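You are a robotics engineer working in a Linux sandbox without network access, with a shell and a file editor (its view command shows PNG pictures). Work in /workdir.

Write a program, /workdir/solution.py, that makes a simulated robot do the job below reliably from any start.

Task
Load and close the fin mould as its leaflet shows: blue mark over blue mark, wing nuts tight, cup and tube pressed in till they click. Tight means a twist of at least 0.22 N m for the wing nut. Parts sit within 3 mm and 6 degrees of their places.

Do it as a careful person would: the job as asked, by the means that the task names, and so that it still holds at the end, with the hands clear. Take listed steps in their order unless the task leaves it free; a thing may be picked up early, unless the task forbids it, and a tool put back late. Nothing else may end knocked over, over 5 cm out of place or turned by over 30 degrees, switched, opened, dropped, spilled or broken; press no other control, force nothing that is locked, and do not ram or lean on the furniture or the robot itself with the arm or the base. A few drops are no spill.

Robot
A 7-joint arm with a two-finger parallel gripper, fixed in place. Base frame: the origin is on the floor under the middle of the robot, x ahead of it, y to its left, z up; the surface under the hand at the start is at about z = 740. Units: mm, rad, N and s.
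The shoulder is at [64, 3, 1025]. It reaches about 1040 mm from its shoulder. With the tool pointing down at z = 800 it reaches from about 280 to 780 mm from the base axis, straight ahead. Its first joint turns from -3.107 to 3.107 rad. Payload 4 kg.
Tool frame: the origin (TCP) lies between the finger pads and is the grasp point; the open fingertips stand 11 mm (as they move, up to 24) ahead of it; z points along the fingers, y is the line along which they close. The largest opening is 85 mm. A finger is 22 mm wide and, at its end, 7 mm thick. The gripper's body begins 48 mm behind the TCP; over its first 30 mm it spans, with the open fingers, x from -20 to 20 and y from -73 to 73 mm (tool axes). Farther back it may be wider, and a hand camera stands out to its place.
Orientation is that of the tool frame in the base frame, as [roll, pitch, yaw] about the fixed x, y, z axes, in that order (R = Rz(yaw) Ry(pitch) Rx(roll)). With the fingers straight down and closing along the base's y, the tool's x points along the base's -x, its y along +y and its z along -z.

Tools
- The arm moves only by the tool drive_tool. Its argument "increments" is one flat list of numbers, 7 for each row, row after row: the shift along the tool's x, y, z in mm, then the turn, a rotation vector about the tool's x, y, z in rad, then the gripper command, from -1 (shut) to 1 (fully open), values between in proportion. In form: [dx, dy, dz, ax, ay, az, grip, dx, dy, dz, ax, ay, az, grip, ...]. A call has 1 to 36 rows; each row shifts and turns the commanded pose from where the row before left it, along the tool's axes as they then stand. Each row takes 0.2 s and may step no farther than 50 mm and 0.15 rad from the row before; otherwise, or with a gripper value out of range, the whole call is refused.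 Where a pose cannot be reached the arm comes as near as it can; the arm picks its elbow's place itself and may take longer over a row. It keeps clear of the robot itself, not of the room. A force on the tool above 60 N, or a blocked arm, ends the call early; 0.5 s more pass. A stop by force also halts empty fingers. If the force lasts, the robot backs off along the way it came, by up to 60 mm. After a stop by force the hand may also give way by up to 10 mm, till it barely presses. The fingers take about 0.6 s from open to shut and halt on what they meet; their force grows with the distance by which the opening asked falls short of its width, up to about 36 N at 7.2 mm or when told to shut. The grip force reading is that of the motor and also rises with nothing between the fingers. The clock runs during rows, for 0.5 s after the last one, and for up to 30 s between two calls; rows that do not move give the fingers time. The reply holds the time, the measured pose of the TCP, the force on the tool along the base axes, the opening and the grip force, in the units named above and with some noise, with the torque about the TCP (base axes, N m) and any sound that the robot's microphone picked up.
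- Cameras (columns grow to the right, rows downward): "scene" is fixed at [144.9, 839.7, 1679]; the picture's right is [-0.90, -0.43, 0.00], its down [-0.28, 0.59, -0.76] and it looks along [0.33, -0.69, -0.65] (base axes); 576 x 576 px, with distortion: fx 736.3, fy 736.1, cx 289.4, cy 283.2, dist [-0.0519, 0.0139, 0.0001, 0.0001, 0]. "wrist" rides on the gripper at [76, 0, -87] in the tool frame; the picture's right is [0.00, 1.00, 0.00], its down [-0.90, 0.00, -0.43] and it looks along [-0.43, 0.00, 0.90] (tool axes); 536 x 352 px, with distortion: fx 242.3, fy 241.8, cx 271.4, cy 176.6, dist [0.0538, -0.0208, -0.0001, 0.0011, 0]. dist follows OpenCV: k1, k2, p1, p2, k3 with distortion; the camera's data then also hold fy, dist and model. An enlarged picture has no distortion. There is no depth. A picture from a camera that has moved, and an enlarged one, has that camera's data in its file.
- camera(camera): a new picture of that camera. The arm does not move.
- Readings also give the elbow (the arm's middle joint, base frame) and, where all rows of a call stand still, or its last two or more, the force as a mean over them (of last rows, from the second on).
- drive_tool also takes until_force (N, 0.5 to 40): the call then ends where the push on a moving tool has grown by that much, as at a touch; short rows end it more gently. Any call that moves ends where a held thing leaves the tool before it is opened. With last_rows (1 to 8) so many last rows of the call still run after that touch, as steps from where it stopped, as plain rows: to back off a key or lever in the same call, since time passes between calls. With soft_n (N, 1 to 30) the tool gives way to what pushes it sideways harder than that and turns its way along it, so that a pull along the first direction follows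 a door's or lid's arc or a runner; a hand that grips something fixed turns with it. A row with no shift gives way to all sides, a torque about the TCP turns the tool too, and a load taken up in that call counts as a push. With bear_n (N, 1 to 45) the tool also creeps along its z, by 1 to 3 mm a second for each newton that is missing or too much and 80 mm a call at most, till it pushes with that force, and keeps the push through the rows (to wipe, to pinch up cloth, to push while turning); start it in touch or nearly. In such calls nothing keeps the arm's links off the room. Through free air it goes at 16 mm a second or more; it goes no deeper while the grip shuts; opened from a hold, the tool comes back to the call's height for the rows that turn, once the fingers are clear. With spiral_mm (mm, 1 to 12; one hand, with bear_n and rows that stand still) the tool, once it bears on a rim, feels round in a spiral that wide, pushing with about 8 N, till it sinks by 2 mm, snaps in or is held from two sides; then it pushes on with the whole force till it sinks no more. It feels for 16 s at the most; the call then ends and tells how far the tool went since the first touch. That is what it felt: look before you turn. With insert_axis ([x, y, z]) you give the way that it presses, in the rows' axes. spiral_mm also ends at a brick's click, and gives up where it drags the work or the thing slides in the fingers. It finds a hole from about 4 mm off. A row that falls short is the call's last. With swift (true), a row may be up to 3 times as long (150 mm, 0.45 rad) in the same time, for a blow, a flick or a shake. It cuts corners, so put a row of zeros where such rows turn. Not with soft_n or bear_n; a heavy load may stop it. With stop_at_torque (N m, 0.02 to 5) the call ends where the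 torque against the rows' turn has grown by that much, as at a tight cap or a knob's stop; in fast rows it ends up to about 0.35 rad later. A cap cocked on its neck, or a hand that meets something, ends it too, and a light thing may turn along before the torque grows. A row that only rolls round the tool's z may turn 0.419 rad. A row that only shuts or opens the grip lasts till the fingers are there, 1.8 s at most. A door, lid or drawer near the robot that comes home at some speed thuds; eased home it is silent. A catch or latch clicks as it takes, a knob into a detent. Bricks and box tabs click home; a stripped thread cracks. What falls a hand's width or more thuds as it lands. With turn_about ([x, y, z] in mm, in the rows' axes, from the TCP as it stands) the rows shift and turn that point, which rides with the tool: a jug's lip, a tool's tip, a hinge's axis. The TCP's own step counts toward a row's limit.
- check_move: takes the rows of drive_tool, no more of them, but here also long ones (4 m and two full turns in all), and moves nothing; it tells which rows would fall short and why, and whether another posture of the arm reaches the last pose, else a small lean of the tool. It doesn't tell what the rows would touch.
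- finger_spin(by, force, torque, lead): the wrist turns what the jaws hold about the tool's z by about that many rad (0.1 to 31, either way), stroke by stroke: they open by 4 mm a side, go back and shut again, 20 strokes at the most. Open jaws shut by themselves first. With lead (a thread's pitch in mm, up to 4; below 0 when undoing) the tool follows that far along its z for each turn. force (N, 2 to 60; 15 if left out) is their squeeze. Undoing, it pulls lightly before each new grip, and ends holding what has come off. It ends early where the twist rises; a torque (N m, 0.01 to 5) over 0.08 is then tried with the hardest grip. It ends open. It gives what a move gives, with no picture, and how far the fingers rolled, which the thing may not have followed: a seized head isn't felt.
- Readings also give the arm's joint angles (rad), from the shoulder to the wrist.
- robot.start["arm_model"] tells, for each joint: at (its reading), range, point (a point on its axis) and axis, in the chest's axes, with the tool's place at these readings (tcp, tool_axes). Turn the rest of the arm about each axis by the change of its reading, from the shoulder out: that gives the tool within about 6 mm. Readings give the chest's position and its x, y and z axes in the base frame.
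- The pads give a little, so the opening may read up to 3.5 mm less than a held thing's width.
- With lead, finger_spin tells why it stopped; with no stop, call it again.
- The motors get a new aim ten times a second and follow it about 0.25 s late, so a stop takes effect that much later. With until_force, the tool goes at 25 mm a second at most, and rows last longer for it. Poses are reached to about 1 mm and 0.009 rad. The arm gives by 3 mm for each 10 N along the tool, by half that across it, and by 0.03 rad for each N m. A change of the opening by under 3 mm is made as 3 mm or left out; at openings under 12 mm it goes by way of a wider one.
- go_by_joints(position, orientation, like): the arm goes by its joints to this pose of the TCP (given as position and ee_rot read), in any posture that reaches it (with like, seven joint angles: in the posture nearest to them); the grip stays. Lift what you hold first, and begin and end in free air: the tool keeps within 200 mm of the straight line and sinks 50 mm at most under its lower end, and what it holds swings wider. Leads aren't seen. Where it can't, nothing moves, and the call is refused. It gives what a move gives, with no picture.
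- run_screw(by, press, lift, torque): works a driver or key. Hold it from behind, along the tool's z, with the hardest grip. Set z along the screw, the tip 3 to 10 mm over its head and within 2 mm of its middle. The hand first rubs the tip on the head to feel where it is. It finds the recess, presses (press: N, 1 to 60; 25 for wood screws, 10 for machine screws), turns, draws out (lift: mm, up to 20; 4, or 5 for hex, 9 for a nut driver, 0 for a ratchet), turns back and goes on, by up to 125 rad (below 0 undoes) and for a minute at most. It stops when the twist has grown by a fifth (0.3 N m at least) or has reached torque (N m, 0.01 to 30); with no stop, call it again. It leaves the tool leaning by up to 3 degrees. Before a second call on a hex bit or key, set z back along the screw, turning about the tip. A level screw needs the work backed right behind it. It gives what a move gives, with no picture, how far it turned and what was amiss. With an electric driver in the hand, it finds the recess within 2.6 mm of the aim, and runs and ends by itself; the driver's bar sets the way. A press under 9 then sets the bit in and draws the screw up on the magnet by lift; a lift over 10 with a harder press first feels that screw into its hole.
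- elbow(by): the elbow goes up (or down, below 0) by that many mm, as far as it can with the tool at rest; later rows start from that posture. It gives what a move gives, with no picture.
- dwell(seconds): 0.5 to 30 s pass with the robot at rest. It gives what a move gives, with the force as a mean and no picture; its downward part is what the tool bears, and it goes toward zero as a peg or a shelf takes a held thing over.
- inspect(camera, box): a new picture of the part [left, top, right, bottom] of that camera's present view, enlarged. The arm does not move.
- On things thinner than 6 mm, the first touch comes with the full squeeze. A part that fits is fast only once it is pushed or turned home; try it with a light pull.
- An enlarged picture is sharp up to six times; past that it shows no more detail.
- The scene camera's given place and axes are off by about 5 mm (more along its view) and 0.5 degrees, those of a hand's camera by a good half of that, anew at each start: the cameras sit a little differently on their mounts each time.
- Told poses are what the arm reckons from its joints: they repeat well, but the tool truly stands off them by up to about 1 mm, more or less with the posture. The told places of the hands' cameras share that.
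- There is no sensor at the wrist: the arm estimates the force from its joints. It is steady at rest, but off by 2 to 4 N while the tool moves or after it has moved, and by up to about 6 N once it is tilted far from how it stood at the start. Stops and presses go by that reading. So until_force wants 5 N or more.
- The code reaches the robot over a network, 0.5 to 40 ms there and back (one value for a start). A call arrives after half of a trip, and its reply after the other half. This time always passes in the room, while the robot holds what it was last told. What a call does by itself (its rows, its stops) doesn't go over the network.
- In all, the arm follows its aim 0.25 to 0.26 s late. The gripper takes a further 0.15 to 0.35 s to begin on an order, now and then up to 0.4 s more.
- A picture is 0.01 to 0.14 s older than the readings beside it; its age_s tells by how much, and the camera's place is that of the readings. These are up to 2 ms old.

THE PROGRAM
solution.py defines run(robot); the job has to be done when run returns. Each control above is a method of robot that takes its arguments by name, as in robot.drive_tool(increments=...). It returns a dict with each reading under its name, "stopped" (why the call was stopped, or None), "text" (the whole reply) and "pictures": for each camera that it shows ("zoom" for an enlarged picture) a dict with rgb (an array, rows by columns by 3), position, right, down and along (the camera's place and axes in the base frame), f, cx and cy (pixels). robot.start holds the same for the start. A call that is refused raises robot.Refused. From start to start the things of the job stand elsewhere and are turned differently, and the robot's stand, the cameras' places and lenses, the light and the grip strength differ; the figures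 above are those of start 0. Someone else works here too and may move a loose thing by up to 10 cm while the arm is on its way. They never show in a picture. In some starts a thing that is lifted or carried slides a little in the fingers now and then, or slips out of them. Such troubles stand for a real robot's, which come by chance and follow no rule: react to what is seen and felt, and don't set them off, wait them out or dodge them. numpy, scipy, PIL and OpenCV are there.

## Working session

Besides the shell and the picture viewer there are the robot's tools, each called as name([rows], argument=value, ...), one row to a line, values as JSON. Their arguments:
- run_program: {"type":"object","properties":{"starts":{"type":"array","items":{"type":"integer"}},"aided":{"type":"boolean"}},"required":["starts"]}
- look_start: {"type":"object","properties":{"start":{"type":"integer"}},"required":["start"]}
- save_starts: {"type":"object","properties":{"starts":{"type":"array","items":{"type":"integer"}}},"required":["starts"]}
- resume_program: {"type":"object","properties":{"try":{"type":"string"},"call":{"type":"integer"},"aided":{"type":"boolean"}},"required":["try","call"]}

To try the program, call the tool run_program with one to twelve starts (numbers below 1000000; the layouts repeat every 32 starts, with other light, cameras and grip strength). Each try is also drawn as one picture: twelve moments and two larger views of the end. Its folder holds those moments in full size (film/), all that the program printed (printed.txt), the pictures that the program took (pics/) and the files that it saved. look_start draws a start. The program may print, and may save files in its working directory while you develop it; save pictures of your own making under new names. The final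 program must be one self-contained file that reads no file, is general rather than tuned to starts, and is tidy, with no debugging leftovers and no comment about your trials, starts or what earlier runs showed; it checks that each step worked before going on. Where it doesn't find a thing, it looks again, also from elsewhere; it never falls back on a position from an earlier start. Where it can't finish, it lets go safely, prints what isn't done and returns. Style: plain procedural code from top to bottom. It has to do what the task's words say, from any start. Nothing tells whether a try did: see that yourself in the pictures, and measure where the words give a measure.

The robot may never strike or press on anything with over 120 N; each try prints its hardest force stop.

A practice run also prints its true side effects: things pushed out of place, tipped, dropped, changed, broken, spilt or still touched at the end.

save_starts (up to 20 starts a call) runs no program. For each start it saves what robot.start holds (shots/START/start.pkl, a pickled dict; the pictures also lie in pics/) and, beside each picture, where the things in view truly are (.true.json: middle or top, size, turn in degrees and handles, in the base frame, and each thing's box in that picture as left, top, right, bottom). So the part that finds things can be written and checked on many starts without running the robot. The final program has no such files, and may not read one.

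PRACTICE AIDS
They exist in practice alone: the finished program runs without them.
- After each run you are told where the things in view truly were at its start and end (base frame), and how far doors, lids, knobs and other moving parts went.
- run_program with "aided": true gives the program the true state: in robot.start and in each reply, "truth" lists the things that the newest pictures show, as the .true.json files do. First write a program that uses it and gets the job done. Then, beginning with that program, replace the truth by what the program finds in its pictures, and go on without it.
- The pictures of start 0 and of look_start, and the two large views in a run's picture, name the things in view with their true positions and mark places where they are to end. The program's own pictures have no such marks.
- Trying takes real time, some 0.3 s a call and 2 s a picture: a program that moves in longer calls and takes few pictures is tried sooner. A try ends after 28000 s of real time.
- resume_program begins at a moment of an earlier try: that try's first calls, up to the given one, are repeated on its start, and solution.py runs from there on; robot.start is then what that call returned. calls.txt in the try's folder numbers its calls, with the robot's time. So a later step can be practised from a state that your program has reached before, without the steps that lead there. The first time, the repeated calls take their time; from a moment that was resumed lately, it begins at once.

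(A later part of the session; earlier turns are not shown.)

```bash
cd /workdir && ls && wc -l src/*.py && cat build.sh && cat src/a_head.py src/e_arm.py
```

```text
__pycache__
build.sh
dev
mont.py
pics
runs
shots
solution.py
src
start0
tr.sh
v
  120 src/a_head.py
  105 src/b_shapes.py
  179 src/c_fit.py
  239 src/d_world.py
  372 src/e_arm.py
  192 src/f_look.py
  420 src/g_job.py
 1627 total
#!/bin/bash
# ./build.sh            -> solution.py from src/*.py
# ./build.sh dev/x.py   -> the same with dev files appended
cd /workdir && cat src/*.py "$@" > solution.py && python3 -m py_compile solution.py && wc -l solution.py
"""Load and close the fin mould: dowels, bushes, core, top, wing nuts, cup, tube.

Lengths are in mm, angles in rad. A pose is a 4 x 4 matrix in the base frame.
A part's own frame has its origin under its foot and z upward as it sits in the mould.
"""
from functools import lru_cache
from itertools import product

import cv2
import numpy as np
from scipy.spatial import ConvexHull
from scipy.spatial.transform import Rotation

BENCH = 740.0
UP = np.array([0.0, 0.0, 1.0])


class Bag:
    """A plain record."""

    def __init__(self, **fields):
        vars(self).update(fields)


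class Trouble(Exception):
    """A step did not work; it may be tried again."""


arm = Bag()      # the robot, its last reading, the grip command and what it holds
lens = Bag()     # the correction of the hand camera's mount and focal length
world = Bag()    # the mould, the parts that sit in it and the loose things


# ---------------------------------------------------------------- geometry

def pose(place=(0, 0, 0), turn=(0, 0, 0)):
    T = np.eye(4)
    T[:3, :3] = cv2.Rodrigues(np.array(turn, float))[0]
    T[:3, 3] = place
    return T


def spin(angle):
    return pose(turn=(0, 0, angle))


def lean(angle):
    return pose(turn=(0, angle, 0))


def about(point, T):
    """The motion T, made about the given point."""
    return pose(point) @ T @ pose(-np.asarray(point, float))


def apply(T, points):
    """Points moved by one pose, or by each of a stack of poses."""
    points = np.asarray(points, float)
    moved = points @ np.swapaxes(T[..., :3, :3], -1, -2)
    return moved + (T[..., None, :3, 3] if points.ndim > 1 else T[..., :3, 3])


def inv(T):
    return np.linalg.inv(T)


def turn_of(T):
    return Rotation.from_matrix(T[:3, :3]).as_rotvec()


def bearing(v):
    return np.arctan2(v[..., 1], v[..., 0])


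def wrap(angle):
    return (angle + np.pi) % (2 * np.pi) - np.pi


def norm(v):
    return np.linalg.norm(v, axis=-1)


def unit(v):
    return v / np.maximum(norm(v), 1e-9)[..., None]


def round_about(count):
    return np.arange(count) * 2 * np.pi / count


def circle(radius, z, x=0.0, y=0.0):
    a = round_about(32)
    return np.stack([x + radius * np.cos(a), y + radius * np.sin(a), np.full(32, float(z))], 1)


def lathe(*profile, x=0.0, y=0.0):
    return np.vstack([circle(radius, z, x, y) for radius, z in profile])


def block(xs, ys, zs):
    return np.array(list(product(xs, ys, zs)), float)


def level(outline, z):
    return np.array([(x, y, z) for x, y in outline], float)


def rectangle(xs, ys, z):
    return level([(xs[i], ys[j]) for i, j in ((0, 0), (1, 0), (1, 1), (0, 1))], z)


def along(corners, spacing):
    """Evenly spaced points on a closed polygon, and its direction at each."""
    sides = np.roll(corners, -1, 0) - corners
    ends = np.cumsum(norm(sides))
    count = max(20, int(ends[-1] / spacing))
    s = (np.arange(count) + 0.5) * ends[-1] / count
    i = np.searchsorted(ends, s)
    way = unit(sides[i])
    return corners[i] + sides[i] - way * (ends[i] - s)[:, None], way


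# ---------------------------------------------------------------- moving the arm

DOWN = pose(turn=(np.pi, 0, 0))
STILL = [0.0] * 6


def note(reply):
    arm.reply, arm.width = reply, reply['grip_width']
    arm.tool = pose(reply['position'])
    arm.tool[:3, :3] = Rotation.from_euler('xyz', reply['ee_rot']).as_matrix()
    heard = ''.join(line for line in reply['text'].splitlines() if line.startswith('heard'))
    arm.clicked |= 'snap' in heard or 'click' in heard


def drive(rows, **guards):
    """Run the rows; tell whether one of the guards stopped them."""
    for first in range(0, len(rows), 36):
        increments = [float(value) for row in rows[first:first + 36] for value in (*row, arm.grip)]
        note(arm.robot.drive_tool(increments=increments, **guards))
        stop = arm.reply['stopped']
        if arm.held and ('left the tool' in (stop or '') or arm.width < arm.held.width - 4):
            kind, arm.held = arm.held.kind, None
            raise Trouble(f'the {kind} slipped out of the fingers')
        if stop and not guards:
            raise Trouble(stop)
        if stop or 'out of reach' in arm.reply['text']:
            return bool(stop)
    return False


def set_opening(width):
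    arm.grip = float(np.clip(width / 42.5 - 1, -1, 1))


def jaws(width):
    set_opening(width)
    drive([STILL])


def raised(T, by):
    return pose(UP * by) @ T


def rows_through(poses, step, turn_step=0.14):
    rows = []
    for A, B in zip(poses, poses[1:]):
        change = inv(A) @ B
        shift, turn = change[:3, 3], turn_of(change)
        count = int(max(norm(shift) / step, norm(turn) / turn_step)) + 1
        rows += [[*apply(pose(turn=-turn * i / count), shift / count), *turn / count] for i in range(count)]
    return rows


def glide(goal, step=12, **guards):
    return drive(rows_through([arm.tool, goal], step) + [STILL] * (not guards), **guards)


def off_by(goal):
    """How far the tool is from the goal, in mm at the fingers."""
    change = inv(arm.tool) @ goal
    return norm(change[:3, 3]) + 60 * norm(turn_of(change))


def settle(goal, tolerance=0.6):
    for _ in range(4):
        if off_by(goal) < tolerance:
            break
        glide(goal)


def lower(distance, force, step=3):
    """Go straight down till something pushes back; tell whether it did."""
    return glide(raised(arm.tool, -distance), step, until_force=force)


def swing(a, b):
    """The least turn that takes direction a to direction b."""
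    axis = np.cross(a, b)
    return unit(axis) * np.arctan2(norm(axis), a @ b)


def corner(a, b, opposite):
    """The angle between the sides a and b of a triangle."""
    return np.arccos(np.clip((a ** 2 + b ** 2 - opposite ** 2) / (2 * a * b), -1, 1))


def posture(poses):
    """With the elbow up: the wrist's distance from the shoulder, and its angles.

    The hand is turned to a side round the forearm, bent off the forearm's line, and rolled round its own.
    """
    line = apply(poses, (0, 0, -arm.hand)) - arm.shoulder
    stretch, left = norm(line), unit(np.cross(UP, line))
    dip = corner(arm.fore, stretch, arm.upper)[..., None]
    forearm = np.cos(dip) * unit(line) - np.sin(dip) * np.cross(unit(line), left)
    R = np.stack([np.cross(left, forearm), left, forearm], -2) @ poses[..., :3, :3]
    return Bag(stretch=stretch, side=bearing(R[..., 2]), bend=np.arccos(np.clip(R[..., 2, 2], -1, 1)),
               roll=bearing(R[..., 2, :]))


def pose_with(place, side, bend, roll):
    """The tool pose at this place that has the elbow up and the wrist at these angles."""
    hand = pose(UP * arm.fore) @ spin(side) @ lean(bend) @ spin(np.pi - roll) @ pose(UP * arm.hand)
    (x, y, z), line = hand[:3, 3], place - arm.shoulder
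    out = np.sqrt(max(1, norm(line[:2]) ** 2 - y ** 2))
    pitch = np.arctan2(out, line[2]) + corner(np.hypot(x, z), np.hypot(out, line[2]), arm.upper) - np.arctan2(x, z)
    T = spin(bearing(line) - np.arctan2(y, out)) @ lean(pitch) @ hand
    T[:3, 3] = place
    return T


def sweep(goal, step):
    """Poses straight to the goal. The wrist's angles change evenly, which keeps them off their stops."""
    start, end = (np.array([*T[:3, 3], posture(T).side, posture(T).bend, posture(T).roll]) for T in (arm.tool, goal))
    rolled = arm.reply['joint angles'][6]
    end[5] = start[5] + wrap(rolled + end[5] - start[5]) - rolled
    change = end - start
    count = int(max(norm(change[:3]) / step, norm(change[3:5]) / 0.09, abs(change[5]) / 0.13)) + 2
    return np.array([pose_with(state[:3], *state[3:]) for state in np.linspace(start, end, count)])


def hand_points(width):
    points = []
    for i, box in enumerate(hand_boxes(width)):
        spacing = 6 if i < 8 and i % 4 < 2 else 12 if i < 9 else 24
        grid = block(*(np.linspace(*ends, int(np.ceil(np.ptp(ends) / spacing)) + 1) for ends in box))
        points.append(grid[np.any([np.isin(grid[:, k], box[k]) for k in range(3)], 0)])
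    return np.vstack(points)


def load_points():
    if not arm.held:
        return np.zeros((0, 3))
    form = SHAPES[arm.held.kind]
    foot = form.solids[0].min(0), form.solids[0].max(0)
    sole = block(*(np.arange(foot[0][k], foot[1][k], 12) for k in (0, 1)), [foot[0][2]])
    return apply(arm.held.T, np.vstack([form.corners, sole[:len(sole) * (form.radius > 50)]]))


def route(goal):
    """Rows to the goal that pass just over everything on the way."""
    step = 16 if arm.held else 40
    poses = sweep(goal, step)
    heights = np.maximum(widened(height_map(scenery()), 12) + 9, BENCH + 24)
    points = np.vstack([hand_points(arm.width), hand_points(42.5 * (arm.grip + 1)), load_points()])
    need = np.maximum(0, -headroom(heights, poses, points))
    index = np.arange(len(poses))
    lifts = (need - 0.7 * step * np.maximum(0, abs(index[:, None] - index) - 1)).max(1)
    poses = [raised(T, lift) for T, lift in zip(poses, lifts)]
    rise = rows_through([arm.tool, poses[0]], 12) + [STILL] if lifts[0] > 0.5 else []
    sink = [STILL] + rows_through([poses[-1], goal], 10) if lifts[-1] > 0.5 else []
    return rise + rows_through(poses, 1.2 * step) + sink + [STILL]


def unwind():
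    """Go to a plain posture, elbow up, high over the middle of the bench."""
    home = np.array([520, 0, BENCH + 260])
    glide(raised(arm.tool, max(0, BENCH + 200 - arm.tool[2, 3])), 30)
    glide(pose((min(0, 600 - arm.tool[0, 3]), 0, 0)) @ arm.tool, 30)
    for _ in range(3):
        try:
            return note(arm.robot.go_by_joints(position=home.tolist(), orientation=[np.pi, 0, np.pi / 2],
                                               like=[0, 0.4, 0, 1.5, 0, 1.2, 1.5]))
        except arm.robot.Refused:
            plumb = pose(turn=swing(arm.tool[:3, 2], -UP)) @ arm.tool @ spin(0.7 * arm.reply['joint angles'][6])
            plumb[:3, 3] = home
            glide(plumb, 30)
            note(arm.robot.elbow(by=300))
    raise Trouble('the arm does not come to a plain posture')


def travel(goal):
    plain = posture(arm.tool)
    if norm(wrap(np.subtract(arm.reply['joint angles'][5:], (plain.bend, plain.roll)))) > 0.5 and off_by(goal) > 50:
        note(arm.robot.elbow(by=300))
    if arm.reply['joint angles'][5] < 0 and not arm.held:
        unwind()
    drive(route(goal))
    if off_by(goal) > 8:
        unwind()
        drive(route(goal))
    if off_by(goal) > 8:
        raise Trouble('the arm fell short of a pose')


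# ---------------------------------------------------------------- planning grips and views

def strain(poses, roll=None):
    """How awkward the poses are for the arm; endless where it cannot take them and rise from them."""
    low, high = posture(poses), posture(raised(poses, 55))
    farthest, sharpest = np.maximum(low.stretch, high.stretch), np.maximum(low.bend, high.bend)
    limit = arm.upper + arm.fore - 7
    tilt = np.arccos(np.clip(-poses[..., 2, 2], -1, 1))
    cost = (tilt / 0.8) ** 2 + np.maximum(0, farthest - limit + 25) / 40
    cost += 2 * np.maximum(0, 0.7 - low.bend) + 3 * np.maximum(0, sharpest - 1.75)
    cost += 0.4 * np.maximum(0, abs(low.side) - 0.8)
    if roll is None:
        cost += 0.4 * (low.roll / 2.7) ** 6 + 0.04 * abs(low.roll - arm.reply['joint angles'][6])
    else:
        cost += 0.5 * abs(low.roll - roll)
    able = (farthest < limit) & (low.stretch > 255) & (low.bend > 0.35) & (sharpest < 1.97)
    return np.where(able & (abs(low.side) < 2.85) & (abs(low.roll) < 2.7) & (tilt < 1.2), cost, np.inf)


def danger_maps(things):
    """Height maps with growing margins, each with the price of coming into it."""
    heights = height_map(things)
    return [(widened(heights, margin), price) for margin, price in ((2, np.inf), (5, 0.8), (10, 0.3))]


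def pose_costs(poses, widths, maps, roll=None):
    """Strain, plus a price for coming near things with the hand at these openings."""
    cost = strain(poses, roll)
    points = np.vstack([hand_points(width) for width in widths])
    for some, (heights, price) in [(points[::15], maps[0])] + [(points, entry) for entry in maps]:
        left = np.isfinite(cost)
        if left.any():
            cost[left] += np.where(headroom(heights, poses[left], some) < 0.9, price, 0)
    return cost


def grip_choices(point, width, ways, pads, price=0.0, most=105):
    """Tool poses in a part's frame that put the point at each (across, depth) of the pads.

    The hand tilts about the pads by up to the most, in degrees.
    """
    choices = [(pose(point) @ way @ DOWN @ lean(tilt) @ pose((-across, 0, depth - tip(width))),
                price + 0.08 * abs(across) + 1.2 / depth)
               for way, tilt, (across, depth) in product(ways, np.radians(np.arange(-most, most + 1, 7.5)), pads)]
    return Bag(width=width, poses=np.array([T for T, _ in choices]), prices=np.array([p for _, p in choices]))


def end_to_end(length, depth):
    """Grips on the two ends of a lying round part."""
    ways = [pose(turn=(side * np.pi / 2, 0, 0)) for side in (-1, 1)]
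    return grip_choices((0, 0, length / 2), length, ways, [(across, depth) for across in (0, -9.5, 9.5)], 2.0, 0)


SHALLOW = [(0, 4), (-5, 4), (5, 4), (-8, 3), (8, 3)]
CORNER = [(-8.5, 2.3), (8.5, 2.3)]
DEEP = [(0, 12), (0, 7), (-5, 7), (5, 7)]
GRIPS = {
    'dowel': [grip_choices((0, 0, 29), 10, turns(1), DEEP + SHALLOW + CORNER), end_to_end(36, 3)],
    'bush': [grip_choices((0, 0, z), 14, turns(1), SHALLOW, price) for z, price in ((13.5, 0), (9, 0.3))]
    + [end_to_end(17, 5)],
    'core': [grip_choices((x, 0, 13.5), 56, turns(2), SHALLOW, price, 30) for x, price in ((28, 0), (12, 0.5))],
    'top': [grip_choices((2, 0, 36), 18, turns(2), DEEP, most=15)],
    'nut': [grip_choices((0, 0, 8.5), 15, turns(2), SHALLOW),
            grip_choices((0, 0, 15), 42, flips(np.pi / 2), DEEP + SHALLOW + CORNER, 1.0, 165)],
    'cup': [grip_choices((0, 0, 26), 31.6, turns(1), DEEP + SHALLOW[:1], most=150), end_to_end(40, 11)],
    'tube': [grip_choices((0, 0, z), 13, turns(1), DEEP + SHALLOW, price) for z, price in ((40, 0), (45, 0.2))]
    + [end_to_end(50, 4)],
}
ROUND = ('dowel', 'bush', 'cup', 'tube')
SELF_RIGHTING = {'bush': [lean(-0.35), lean(0.35)], 'nut': [pose(turn=(side * 0.6, 0, 0)) for side in (-1, 1)]}


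def grip_tables(thing, starts, goals, straight):
    """For each sort of grip and opening, the costs of its grips at each start and at each goal."""
    for grips in GRIPS[thing.kind][:1 if straight else None]:
        able = np.isfinite(strain(starts[:, None] @ grips.poses)).any(0)
        able &= (grips.poses[:, 2, 2] < -0.9999) | (not straight)
        tools = goals[:, None] @ grips.poses[able]
        places = pose_costs(tools, (grips.width, grips.width + 8), thing.there, 2.0 if straight else None)
        places += grips.prices[able] + np.maximum(0, -0.6 * tools[..., 2, 0])
        useful = np.isfinite(places).any(0)
        poses = grips.poses[able][useful]
        for gap, price in ((14, 0), (7, 0.6), (3, 1.5)) if useful.any() else ():
            picks = pose_costs(starts[:, None] @ poses, (grips.width, grips.width + gap), thing.here) + price
            yield Bag(poses=poses, width=grips.width, opening=grips.width + gap, picks=picks, places=places[:, useful])


def alike(kind, T, count):
    """The pose, and those that look the same since the part is round or has two like ends."""
    if kind not in ROUND:
        return T[None]
    if abs(T[2, 2]) > 0.98:
        poses = T @ np.array(turns(count))
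    else:
        poses = T @ spin(bearing(T[2, :3])) @ np.array(turns(4))
    if kind in ('dowel', 'bush') and not upright(T):
        poses = np.concatenate([poses, poses @ about(SHAPES[kind].middle, DOWN)])
    return poses


def plan(thing, goals, straight=False, onward=0.0):
    """The cheapest way to take the thing and bring it to one of the goals, each with its onward cost.

    straight asks for the fingers along the part's axis, with the wrist wound back for screwing.
    """
    starts = alike(thing.kind, thing.T, 24)
    best = Bag(cost=np.inf)
    for table in grip_tables(thing, starts, goals, straight):
        places = table.places + np.reshape(onward, (-1, 1))
        total = table.picks.min(0) + places.min(0)
        k = total.argmin()
        if total[k] < best.cost:
            best = Bag(cost=total[k], grip=table.poses[k], width=table.width, opening=table.opening,
                       start=starts[table.picks[:, k].argmin()], goal=goals[places[:, k].argmin()])
    return best


def room_map(thing, z):
    """How far it is from each spot to the nearest other thing that stands higher than z."""
    return cv2.distanceTransform((height_map(scenery(thing)) <= z).astype(np.uint8), cv2.DIST_L2, 5)


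def handy_places(thing, ways):
    """The thing, turned in these ways, on a few spots of free bench at an easy reach."""
    form = SHAPES[thing.kind]
    room = room_map(thing, BENCH)
    spots = block(np.arange(430, 660, 15), np.arange(-260, 400, 15), [BENCH])
    worth = np.minimum(height_at(room, spots), form.radius + 70) - 0.03 * norm(spots - thing.T[:3, 3])
    poses = []
    for _ in range(4):
        spot = spots[worth.argmax()]
        if not poses or height_at(room, spot) > form.radius + 15:
            rests = [rested(form, way, BENCH) for way in ways]
            poses += [pose((spot - apply(T, form.middle)) * (1, 1, 0)) @ T for T in rests]
        worth[norm(spots - spot) < 70] = -np.inf
    return np.array(poses)


def releases(thing, T):
    """The poses in which the thing may be let go so that it comes to rest at T."""
    if thing.kind in SELF_RIGHTING and upright(T) and not upright(thing.T):
        return np.array([rested(SHAPES[thing.kind], T @ tilt, BENCH) for tilt in SELF_RIGHTING[thing.kind]])
    return alike(thing.kind, T, 1)


def plan_via(thing, places, goals, straight=False):
    """The cheapest way to put the thing at one of the places, from where it is to go on to a goal."""
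    starts = np.concatenate([alike(thing.kind, T, 2) for T in places])
    onward = np.full(len(places), 99.0)
    for table in grip_tables(thing, starts, goals, straight):
        onward = np.minimum(onward, (table.picks + table.places.min(0)).reshape(len(places), -1).min(1))
    good = onward < onward.min() + 0.6
    stops = [releases(thing, T) for T in places[good]]
    return plan(thing, np.concatenate(stops), onward=np.repeat(onward[good] + 0.5, len(stops[0])))


def plan_move(thing, goals, straight, bias):
    """A way to a goal; where that, with the bias, costs much, maybe one to a handier place first."""
    form = SHAPES[thing.kind]
    thing.here = thing.there = danger_maps(scenery(thing))
    if thing.kind in ('top', 'nut'):
        thing.here = danger_maps(scenery(thing) + [(Bag(solids=form.solids[:1], planes=form.planes[:1]), thing.T)])
    ways = [plan(thing, goals, straight, bias)]
    standing = handy_places(thing, turns(24))
    if ways[0].cost > 3.2:
        ways.append(plan_via(thing, standing, goals, straight))
    if min(way.cost for way in ways) > 4.2 and not upright(thing.T) and form.radius < 50:
        sides = [NUT_ON_SIDE, inv(NUT_ON_SIDE)] if thing.kind == 'nut' else [lean(np.pi / 2)]
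        lying = [way for side in sides for way in turns(12, side)]
        stands = np.concatenate([releases(thing, T) for T in standing[::2]])
        ways.append(plan_via(thing, handy_places(thing, lying), stands))
    way = min(ways, key=lambda way: way.cost)
    way.direct = way is ways[0]
    return way


def vantage(point, sight):
    """An easy tool pose from which the camera has the point at these coordinates of its own."""
    seen = apply(lens.nominal, sight)
    poses = np.array([pose(point) @ spin(angle) @ DOWN @ lean(tilt) @ pose(-seen)
                      for angle, tilt in product(round_about(24), (0, -0.25, 0.25, -0.5, 0.5))])
    costs = pose_costs(raised(poses, -15), [arm.width], danger_maps(scenery()))
    if not np.isfinite(costs.min()):
        raise Trouble('no place to look from')
    return poses[costs.argmin()]
```

```bash
cd /workdir && cat src/g_job.py
```

```text
# ---------------------------------------------------------------- taking and putting down

def fit_load(form, T, view, lifted):
    """The pose of the part in the fingers, and its quality.

    One picture leaves the distance open, so the smallest slide that explains it is taken:
    a lifted part slides down more readily than across, and it swings about the pads.
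    """
    closing = arm.tool[:3, 1]
    across = unit(np.cross(closing, UP))
    axes = np.array([across, closing, np.cross(closing, across)])
    slides = block(np.arange(-5, 5.1, 1), np.arange(-1.5, 1.6, 0.5), np.arange(-6, 9.1, 0.75) if lifted else [0])
    prices = abs(slides) @ (0.04, 0.03, 0.015)
    pads = apply(arm.tool, (0, 0, tip(arm.width) - 6))
    fits = []
    for angle in np.arange(-12, 13) * 1.5 / max(form.radius, 35) if lifted else [0]:
        swung = about(pads, pose(turn=closing * angle)) @ T
        scores = agreement(form, swung, [view], slides @ axes, 0.5) - prices - 0.8 * abs(angle) - 0.05 * (angle != 0)
        fits.append((scores.max(), pose(slides[scores.argmax()] @ axes) @ swung))
    leeway = (0.3 + form.radius / 100, 0.5, 0.1, 0.004, 0.008 * lifted, 0.02)
    T = refine(form, max(fits, key=lambda fit: fit[0])[1], [view], leeway, (1.5, 1, 0.7, 0.5), axes=axes)
    return quality(form, T, [view]), T


def measure_load(lifted=True):
    """See how the part sits in the fingers, starting each time from how it was gripped."""
    form = SHAPES[arm.held.kind]
    T = arm.tool @ arm.held.gripped
    view = look(apply(T, form.middle), min(form.radius + 10, 100), with_load=False)
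    score, T = fit_load(form, T, view, lifted)
    if score < 0.3:
        raise Trouble(f'the {arm.held.kind} is not seen in the fingers')
    arm.held.T = inv(arm.tool) @ T


def take(thing, way, views):
    form = SHAPES[thing.kind]
    thing.T = way.start
    fingertips = apply(thing.T @ way.grip, (0, 0, tip(way.width)))
    hover = apply(thing.T, form.corners)[:, 2].max() + 18 - fingertips[2]
    closing = (thing.T @ way.grip)[:3, 1]
    back = pose(hover * np.cross(closing, unit(np.cross(UP, closing))))
    set_opening(way.opening)
    travel(back @ thing.T @ way.grip)
    recheck(thing, [*views, look(middle_of(thing), min(form.radius + 14, 110))], 1.5 if views else 6)
    grip = thing.T @ way.grip
    settle(back @ grip, 1.0)
    for force in (7, 12):
        if not glide(grip, 5, until_force=force):
            break
    if arm.tool[2, 3] > grip[2, 3] + 2.5:
        for side in (-1, 1):
            fingertip = apply(arm.tool, (0, side * (arm.width / 2 + 9), tip(arm.width)))
            world.obstacles.append((shape([block((-3, 3), (-3, 3), (-20, 0))]), pose(fingertip)))
        raise Trouble(f'something is in the way of the fingers at the {thing.kind}')
    settle(grip)
    jaws(0)
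    if abs(arm.width - way.width) > 3:
        jaws(way.opening)
        world.mirages.append(middle_of(thing))
        raise Trouble(f'the fingers did not close on the {thing.kind}')
    world.loose.remove(thing)
    in_hand = inv(arm.tool) @ thing.T
    aside = apply(in_hand @ way.grip, (0, 0, tip(way.width)))[1]
    in_hand = pose((0, -aside, 0)) @ in_hand
    arm.held = Bag(kind=thing.kind, width=arm.width, home=thing.T, gripped=in_hand, T=in_hand)
    measure_load(lifted=False)
    arm.held.gripped = arm.held.T
    glide(raised(arm.tool, hover - 12))


def let_go():
    """Open the fingers a little and draw them off; give the pose in which the part was left."""
    T, arm.held = arm.tool @ arm.held.T, None
    jaws(arm.width + 8)
    glide(raised(arm.tool, 30))
    return T


def put_down(goal):
    """Set the held part down; one that is left nearly upright comes to stand by itself."""
    kind = arm.held.kind
    travel(raised(goal @ inv(arm.held.T), 14))
    measure_load()
    settle(raised(goal @ inv(arm.held.T), 10), 1.0)
    lower(12, 6)
    T = let_go()
    if T[2, 2] > 0.65:
        T = pose((*T[:2, 3], apply(goal, SHAPES[kind].corners)[:, 2].min())) @ spin(bearing(T[:3, 0]))
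    world.loose.append(Bag(kind=kind, T=T, moved=True))


def shove(thing):
    """Push a thing toward free bench with the shut fingers."""
    corners, middle = apply(thing.T, SHAPES[thing.kind].corners), middle_of(thing)
    low, high = corners[:, 2].min(), corners[:, 2].max()
    room = room_map(thing, low + 2)
    hands = [turn @ DOWN @ lean(tilt) @ pose(-UP * tip(0)) for turn in turns(4) for tilt in (0, -0.35, 0.35)]
    starts, shifts, costs = [], [], []
    for angle in round_about(24):
        way = spin(angle)[:3, 0]
        gain = sum(np.minimum(height_at(room, corners + distance * way), 30).mean() for distance in (12, 35))
        behind = -((corners - middle) @ way).min()
        for share, aside, depth, hand in product((0.5, 1), (0, -9, 9), (0.35, 0.7), hands):
            spot = (-share * behind - 14, aside, high - depth * (high - low))
            starts.append(pose(middle * (1, 1, 0)) @ spin(angle) @ pose(spot) @ hand)
            shifts.append(pose(45 * way))
            costs.append(0.03 * abs(aside) - depth - 0.15 * gain + 0.05 * max(0, 400 - middle[0] - 35 * way[0]))
    starts, shifts = np.array(starts), np.array(shifts)
    costs += pose_costs(starts, [0], danger_maps(scenery()))
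    costs += sum(pose_costs(some, [0], thing.there) for some in (shifts @ starts, (shifts @ starts + starts) / 2)) / 4
    if np.isfinite(costs.min()):
        start, shift = starts[costs.argmin()], shifts[costs.argmin()]
        jaws(0)
        travel(raised(start, high - low + 8))
        settle(raised(start, high - low + 4), 1.0)
        if not lower(high - low + 4, 7):
            glide(shift @ start, 4, until_force=8)
        glide(raised(arm.tool, 40))


def fetch(step):
    """Take a part for this step, first moving it to a handier place if need be; give its goal."""
    for moves in range(4):
        things = [thing for thing in world.loose if thing.kind == step.kind]
        if not things:
            raise Trouble(f'no {step.kind} is to be seen')
        things.sort(key=lambda thing: norm(thing.T[:2, 3] - (world.mould @ step.seat)[:2, 3]))
        thing = things[step.setbacks // 2 % len(things)]
        views = examine(thing)
        goals = world.mould @ step.seat @ np.array(turns(1 if step.kind in ('core', 'top') else 24))
        change_place = step.setbacks % 3 == 2 and not moves
        way = plan_move(thing, goals, step.kind == 'nut', 4 if change_place else -moves)
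        if way.cost > 50:
            shove(thing)
            world.obstacles = []
            raise Trouble(f'the {step.kind} cannot be gripped where it is')
        take(thing, way, views)
        if way.direct:
            return inv(world.mould) @ way.goal
        put_down(way.goal)
    raise Trouble(f'the {step.kind} does not come to lie handily')


# ---------------------------------------------------------------- the steps of the job

LEAD = 1.25 / (2 * np.pi)    # of the studs' thread, for each rad
PUSH_FITS = ('cup', 'tube')


def step_at(kind, place, z, depth):
    """depth is the way from the part's first touch down to its seat."""
    return Bag(kind=kind, seat=pose((*place, z)), depth=depth, stuck=False, setbacks=0)


def leaflet_steps():
    return ([step_at('dowel', hole, FACE - 16, 16) for hole in DOWEL_HOLES]
            + [step_at('bush', pin, FLOOR, 14) for pin in PINS]
            + [step_at('core', np.mean(PINS, 0), FLOOR, 17), step_at('top', (0, 0), FACE, 26)]
            + [step_at('nut', stud, LID, 8) for stud in STUDS]
            + [step_at('cup', CUP_HOLE, LID - 8, 8), step_at('tube', VENT, LID - 8, 8)])


def over_seat(step, height):
    """The tool pose that has the held part so high over its seat, with the least turn of the hand."""
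    goal = world.mould @ step.seat
    if step.kind not in ('core', 'top'):
        part = arm.tool @ arm.held.T
        goal[:3, :3] = (pose(turn=swing(part[:3, 2], UP)) @ part)[:3, :3]
    return raised(goal, height) @ inv(arm.held.T)


def way_left(step):
    return (arm.tool @ arm.held.T)[2, 3] - BENCH - step.seat[2, 3]


def check_mould(point, radius):
    if not fit_mould([look(point, radius)]):
        raise Trouble('the mould is not where it was')


def aim(step, ahead, aside):
    """Bring the held part just over its seat, going by pictures of both, with this offset."""
    for _ in range(3):
        measure_load()
        if step.kind != 'top':
            check_mould(apply(world.mould, step.seat[:3, 3] * (1, 1, 0) + UP * FACE), 75)
        goal = over_seat(step, step.depth + 10)
        if off_by(goal) < 2.5:
            break
        travel(goal)
    if step.kind == 'nut' and goal[2, 2] > -0.997:
        raise Trouble('the nut has turned in the fingers')
    closing = arm.tool[:3, 1]
    settle(pose(ahead * np.cross(closing, UP) + aside * closing) @ over_seat(step, step.depth + 3), 0.45)


def sink(step):
    """Lower the held part into its seat; tell whether it has entered."""
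    for force in (6, 12, 22):
        firmly = step.kind in PUSH_FITS or way_left(step) < step.depth - 5
        if way_left(step) > 2.2 and (force < 15 or firmly and way_left(step) > 4.5):
            lower(way_left(step) + 0.7 + 0.15 * (force - 6), force)
    return way_left(step) < 4.5


def start_thread(step):
    """Set the held nut on its stud and turn it; tell by a light pull whether the thread has caught."""
    pull = arm.reply['contact_force'][2] / 2 - 6
    lower(8, 6, 2)
    stud = (world.mould @ step.seat)[:3, 3]
    angles = np.linspace(0, arm.reply['joint angles'][6] + 2.4, 40)
    poses = [about(stud, spin(-angle)) @ raised(arm.tool, -1.8 - LEAD * angle) for angle in angles]
    drive(rows_through([arm.tool, *poses], 3), stop_at_torque=0.6)
    for _ in range(7):
        drive([[0, 0, -1.2, 0, 0, 0], STILL])
        if arm.reply['contact_force'][2] < pull:
            drive([[0, 0, 2, 0, 0, 0]])
            return True
    travel(about(stud, spin(angles[-1])) @ raised(arm.tool, 4))
    return False


def insert(step, goal):
    hover = raised(world.mould @ goal, step.depth + 10) @ inv(arm.held.T)
    if step.kind == 'top':
        aside = [pose(world.mould[:3, 1] * side + UP * 25) @ hover for side in (-125, 125)]
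        travel(min(aside, key=lambda T: strain(T) + norm(T[:3, 3] - arm.tool[:3, 3]) / 500))
        check_mould(world.mould[:3, 3], 200)
        hover = over_seat(step, step.depth + 10)
    travel(hover)
    for offset in ((0, 0), (0, 0), (1.5, 0), (-1.5, 0), (0, 1.2), (0, -1.2), (3, 0), (-3, 0)):
        aim(step, *offset)
        step.stuck = arm.clicked = False
        if start_thread(step) if step.kind == 'nut' else sink(step):
            let_go()
            return
        glide(over_seat(step, step.depth + 10), 5)
    raise Trouble(f'the {step.kind} does not go in')


def find_in_seat(step):
    """The pose of the part that stands in or over this seat, or None."""
    form = SHAPES[step.kind]
    middle = apply(world.mould @ step.seat, form.middle)
    views = look_twice(middle, max(form.radius + 20, 65), 185 + form.radius / 2)
    if not fit_mould(views, [(form, world.mould @ step.seat)]):
        raise Trouble('the mould is not where it was')
    seat = world.mould @ step.seat
    screens = around(seat, form)
    ways = turns(18, full=np.pi) if step.kind == 'nut' else turns(1)
    guesses = [raised(seat @ way, z) for way in ways for z in np.arange(0, step.depth + 1, 2)]
    windows = (3, 2, 1.2, 0.7, 0.5) if form.radius > 50 else (2, 1.2, 0.7, 0.5)
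    fits = [refine(form, T, views, (1, 1, 2, 0.03, 0.03, 0.1), windows, screens)
            for T in slide_search(form, guesses, views, 1, 1, screens)[:3]]
    score, T = max(((quality(form, T, views, screens), T) for T in fits), key=lambda fit: fit[0])
    only_cavity = step.kind == 'core' and filling('core', T, views) < 0.3
    return None if only_cavity or score < LOOKS[step.kind].least - 0.08 else T


def proud(step, T):
    """By how much the part's highest side stands over its seat."""
    form = SHAPES[step.kind]
    return (apply(T, form.corners) - apply(world.mould @ step.seat, form.corners))[:, 2].max()


def press(step, T, force):
    """Push the part down: the cup in a grip from above, the others with the fingertips."""
    form = SHAPES[step.kind]
    opening, width, depth = (46, 31.6, 14) if step.kind == 'cup' else (0, 0, 0)
    head = apply(T, form.middle * (0.6, 0, 2))
    poses = np.array([pose(head) @ turn @ DOWN @ pose((0, 0, depth - tip(width))) for turn in turns(24)])
    goal = poses[np.minimum(pose_costs(poses, [opening], danger_maps(scenery())), 100 + strain(poses)).argmin()]
    jaws(opening)
    travel(raised(goal, 25))
    settle(raised(goal, depth + 6))
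    if depth:
        lower(depth + 6, 8)
        jaws(0)
    lower(arm.tool[2, 3] - goal[2, 3] + T[2, 3] - BENCH - step.seat[2, 3] + 4 + 0.3 * force, force, 2)
    if depth:
        glide(goal, 2, until_force=force)
        jaws(opening)
    glide(raised(goal, 25))


def twist_felt():
    """Turn on in small steps while the nut resists; give the twist that it bears in the end."""
    for count in range(14):
        drive([[0, 0, 0, 0, 0, 0.04], STILL, STILL])
        twist = arm.reply['ft_torque'][2]
        if twist > 0.6 or count > 5 and twist < 0.2:
            break
    return twist


def tighten(step, T):
    """Turn the nut down by half turns; tell whether it ended tight."""
    lowest = BENCH + step.seat[2, 3]
    foot = max(T[2, 3], lowest)
    centre = (world.mould @ step.seat)[:3, 3]

    def grip_at(heading):
        return pose((*centre[:2], max(foot, lowest) + 5.5 + tip(15))) @ spin(heading) @ DOWN

    heading = min(bearing(T[:3, 0]) + np.array([0, np.pi]), key=lambda h: abs(posture(grip_at(h)).roll - 0.4))
    set_opening(56)
    travel(raised(grip_at(heading), 25))
    glide(grip_at(heading), 6)
    tight = False
    for _ in range(20):
        settle(grip_at(heading), 1.0)
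        jaws(0)
        if not 12 < arm.width < 19:
            break
        while not tight and arm.reply['joint angles'][6] > -1.7:
            angle = min(arm.reply['joint angles'][6] + 1.9, 3.1)
            count = int(angle / (0.26 if foot > lowest + 1.2 else 0.13)) + 1
            before = arm.tool
            stopped = drive([[0, 0, LEAD * angle / count * (foot > lowest), 0, 0, angle / count]] * count,
                            stop_at_torque=0.4)
            foot -= LEAD * abs(turn_of(inv(before) @ arm.tool)[2])
            if not stopped:
                break
            tight = twist_felt() > 0.42
        heading = bearing(arm.tool[:3, 0]) + np.pi
        if tight:
            break
        jaws(56)
        drive([[0, 0, 0, 0, 0, -np.pi / 8]] * 8)
    jaws(56)
    glide(raised(arm.tool, 30))
    note(arm.robot.elbow(by=300))
    return tight


def do_step(step):
    T = find_in_seat(step) if step.setbacks and not step.stuck else None
    if T is None:
        insert(step, fetch(step))
        T = find_in_seat(step)
    else:
        world.loose = [thing for thing in world.loose if norm(thing.T[:3, 3] - T[:3, 3]) > 8]
    fast = arm.clicked if step.kind in PUSH_FITS else step.kind != 'nut'
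    for attempt in range(4):
        if T is None:
            raise Trouble(f'the {step.kind} is not in its seat')
        if fast and proud(step, T) < 2:
            step.seat = step.seat @ spin(bearing((inv(world.mould) @ T)[:3, 0]) * (step.kind == 'nut'))
            world.done.append(step)
            arm.clicked = False
            return
        if step.kind == 'nut':
            fast = tighten(step, T)
        else:
            press(step, T, 38 if step.kind in PUSH_FITS else 14)
            fast = fast or arm.clicked or attempt > 0
        T = find_in_seat(step)
    if T is not None and step.kind != 'nut':
        step.stuck = True
        world.loose.append(Bag(kind=step.kind, T=T, moved=True))
    raise Trouble(f'the {step.kind} does not go home')


# ---------------------------------------------------------------- the whole job

def begin(robot):
    arm.robot, arm.held, arm.clicked = robot, None, False
    note(robot.start)
    set_opening(arm.width)
    joints = np.array(robot.start['arm_model']['point'])
    arm.shoulder = np.array(robot.start['chest position']) + (*joints[0, :2], joints[1, 2])
    arm.upper, arm.fore = norm(joints[3] - joints[1]), norm(joints[5] - joints[3])
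    arm.hand = norm(robot.start['arm_model']['tcp'] - joints[5])
    picture = robot.camera(camera='wrist')['pictures']['wrist']
    camera = np.eye(4)
    camera[:3] = np.stack([picture[key] for key in ('right', 'down', 'along', 'position')], 1)
    lens.nominal, lens.mount, lens.scale = inv(arm.tool) @ camera, np.eye(4), 1.0
    view = make_view(picture, arm.tool, arm.width)
    lens.f, lens.centre, lens.size = view.f, view.centre, view.size
    world.mould, world.mishap, world.scans, world.first_views = None, None, 0, []
    world.done, world.loose, world.leaflet, world.obstacles, world.mirages = [], [], [], [], []


def clear_hand():
    """Put back what is held and rise from the bench."""
    try:
        if arm.held:
            put_down(arm.held.home)
    except Trouble as trouble:
        print('While putting back:', trouble)
        if arm.held:
            lower(arm.tool[2, 3] - BENCH, 6)
            let_go()
    glide(raised(arm.tool, max(0, BENCH + 130 - arm.tool[2, 3])), 15)


def run(robot):
    begin(robot)
    steps = leaflet_steps()
    lost = True
    while len(world.done) < len(steps) and steps[len(world.done)].setbacks < 10:
        step = steps[len(world.done)]
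        try:
            if lost:
                clear_hand()
                unwind()
                survey()
                lost = False
            do_step(step)
            print(f'The {step.kind} is in place.')
        except (Trouble, robot.Refused) as trouble:
            print(f'At the {step.kind}:', trouble)
            lost, world.mishap = True, arm.tool[:3, 3]
            step.setbacks += 1
    clear_hand()
    left = [step.kind for step in steps[len(world.done):]]
    print('Not done: ' + ', '.join(left) if left else 'The mould is loaded and closed.')
```

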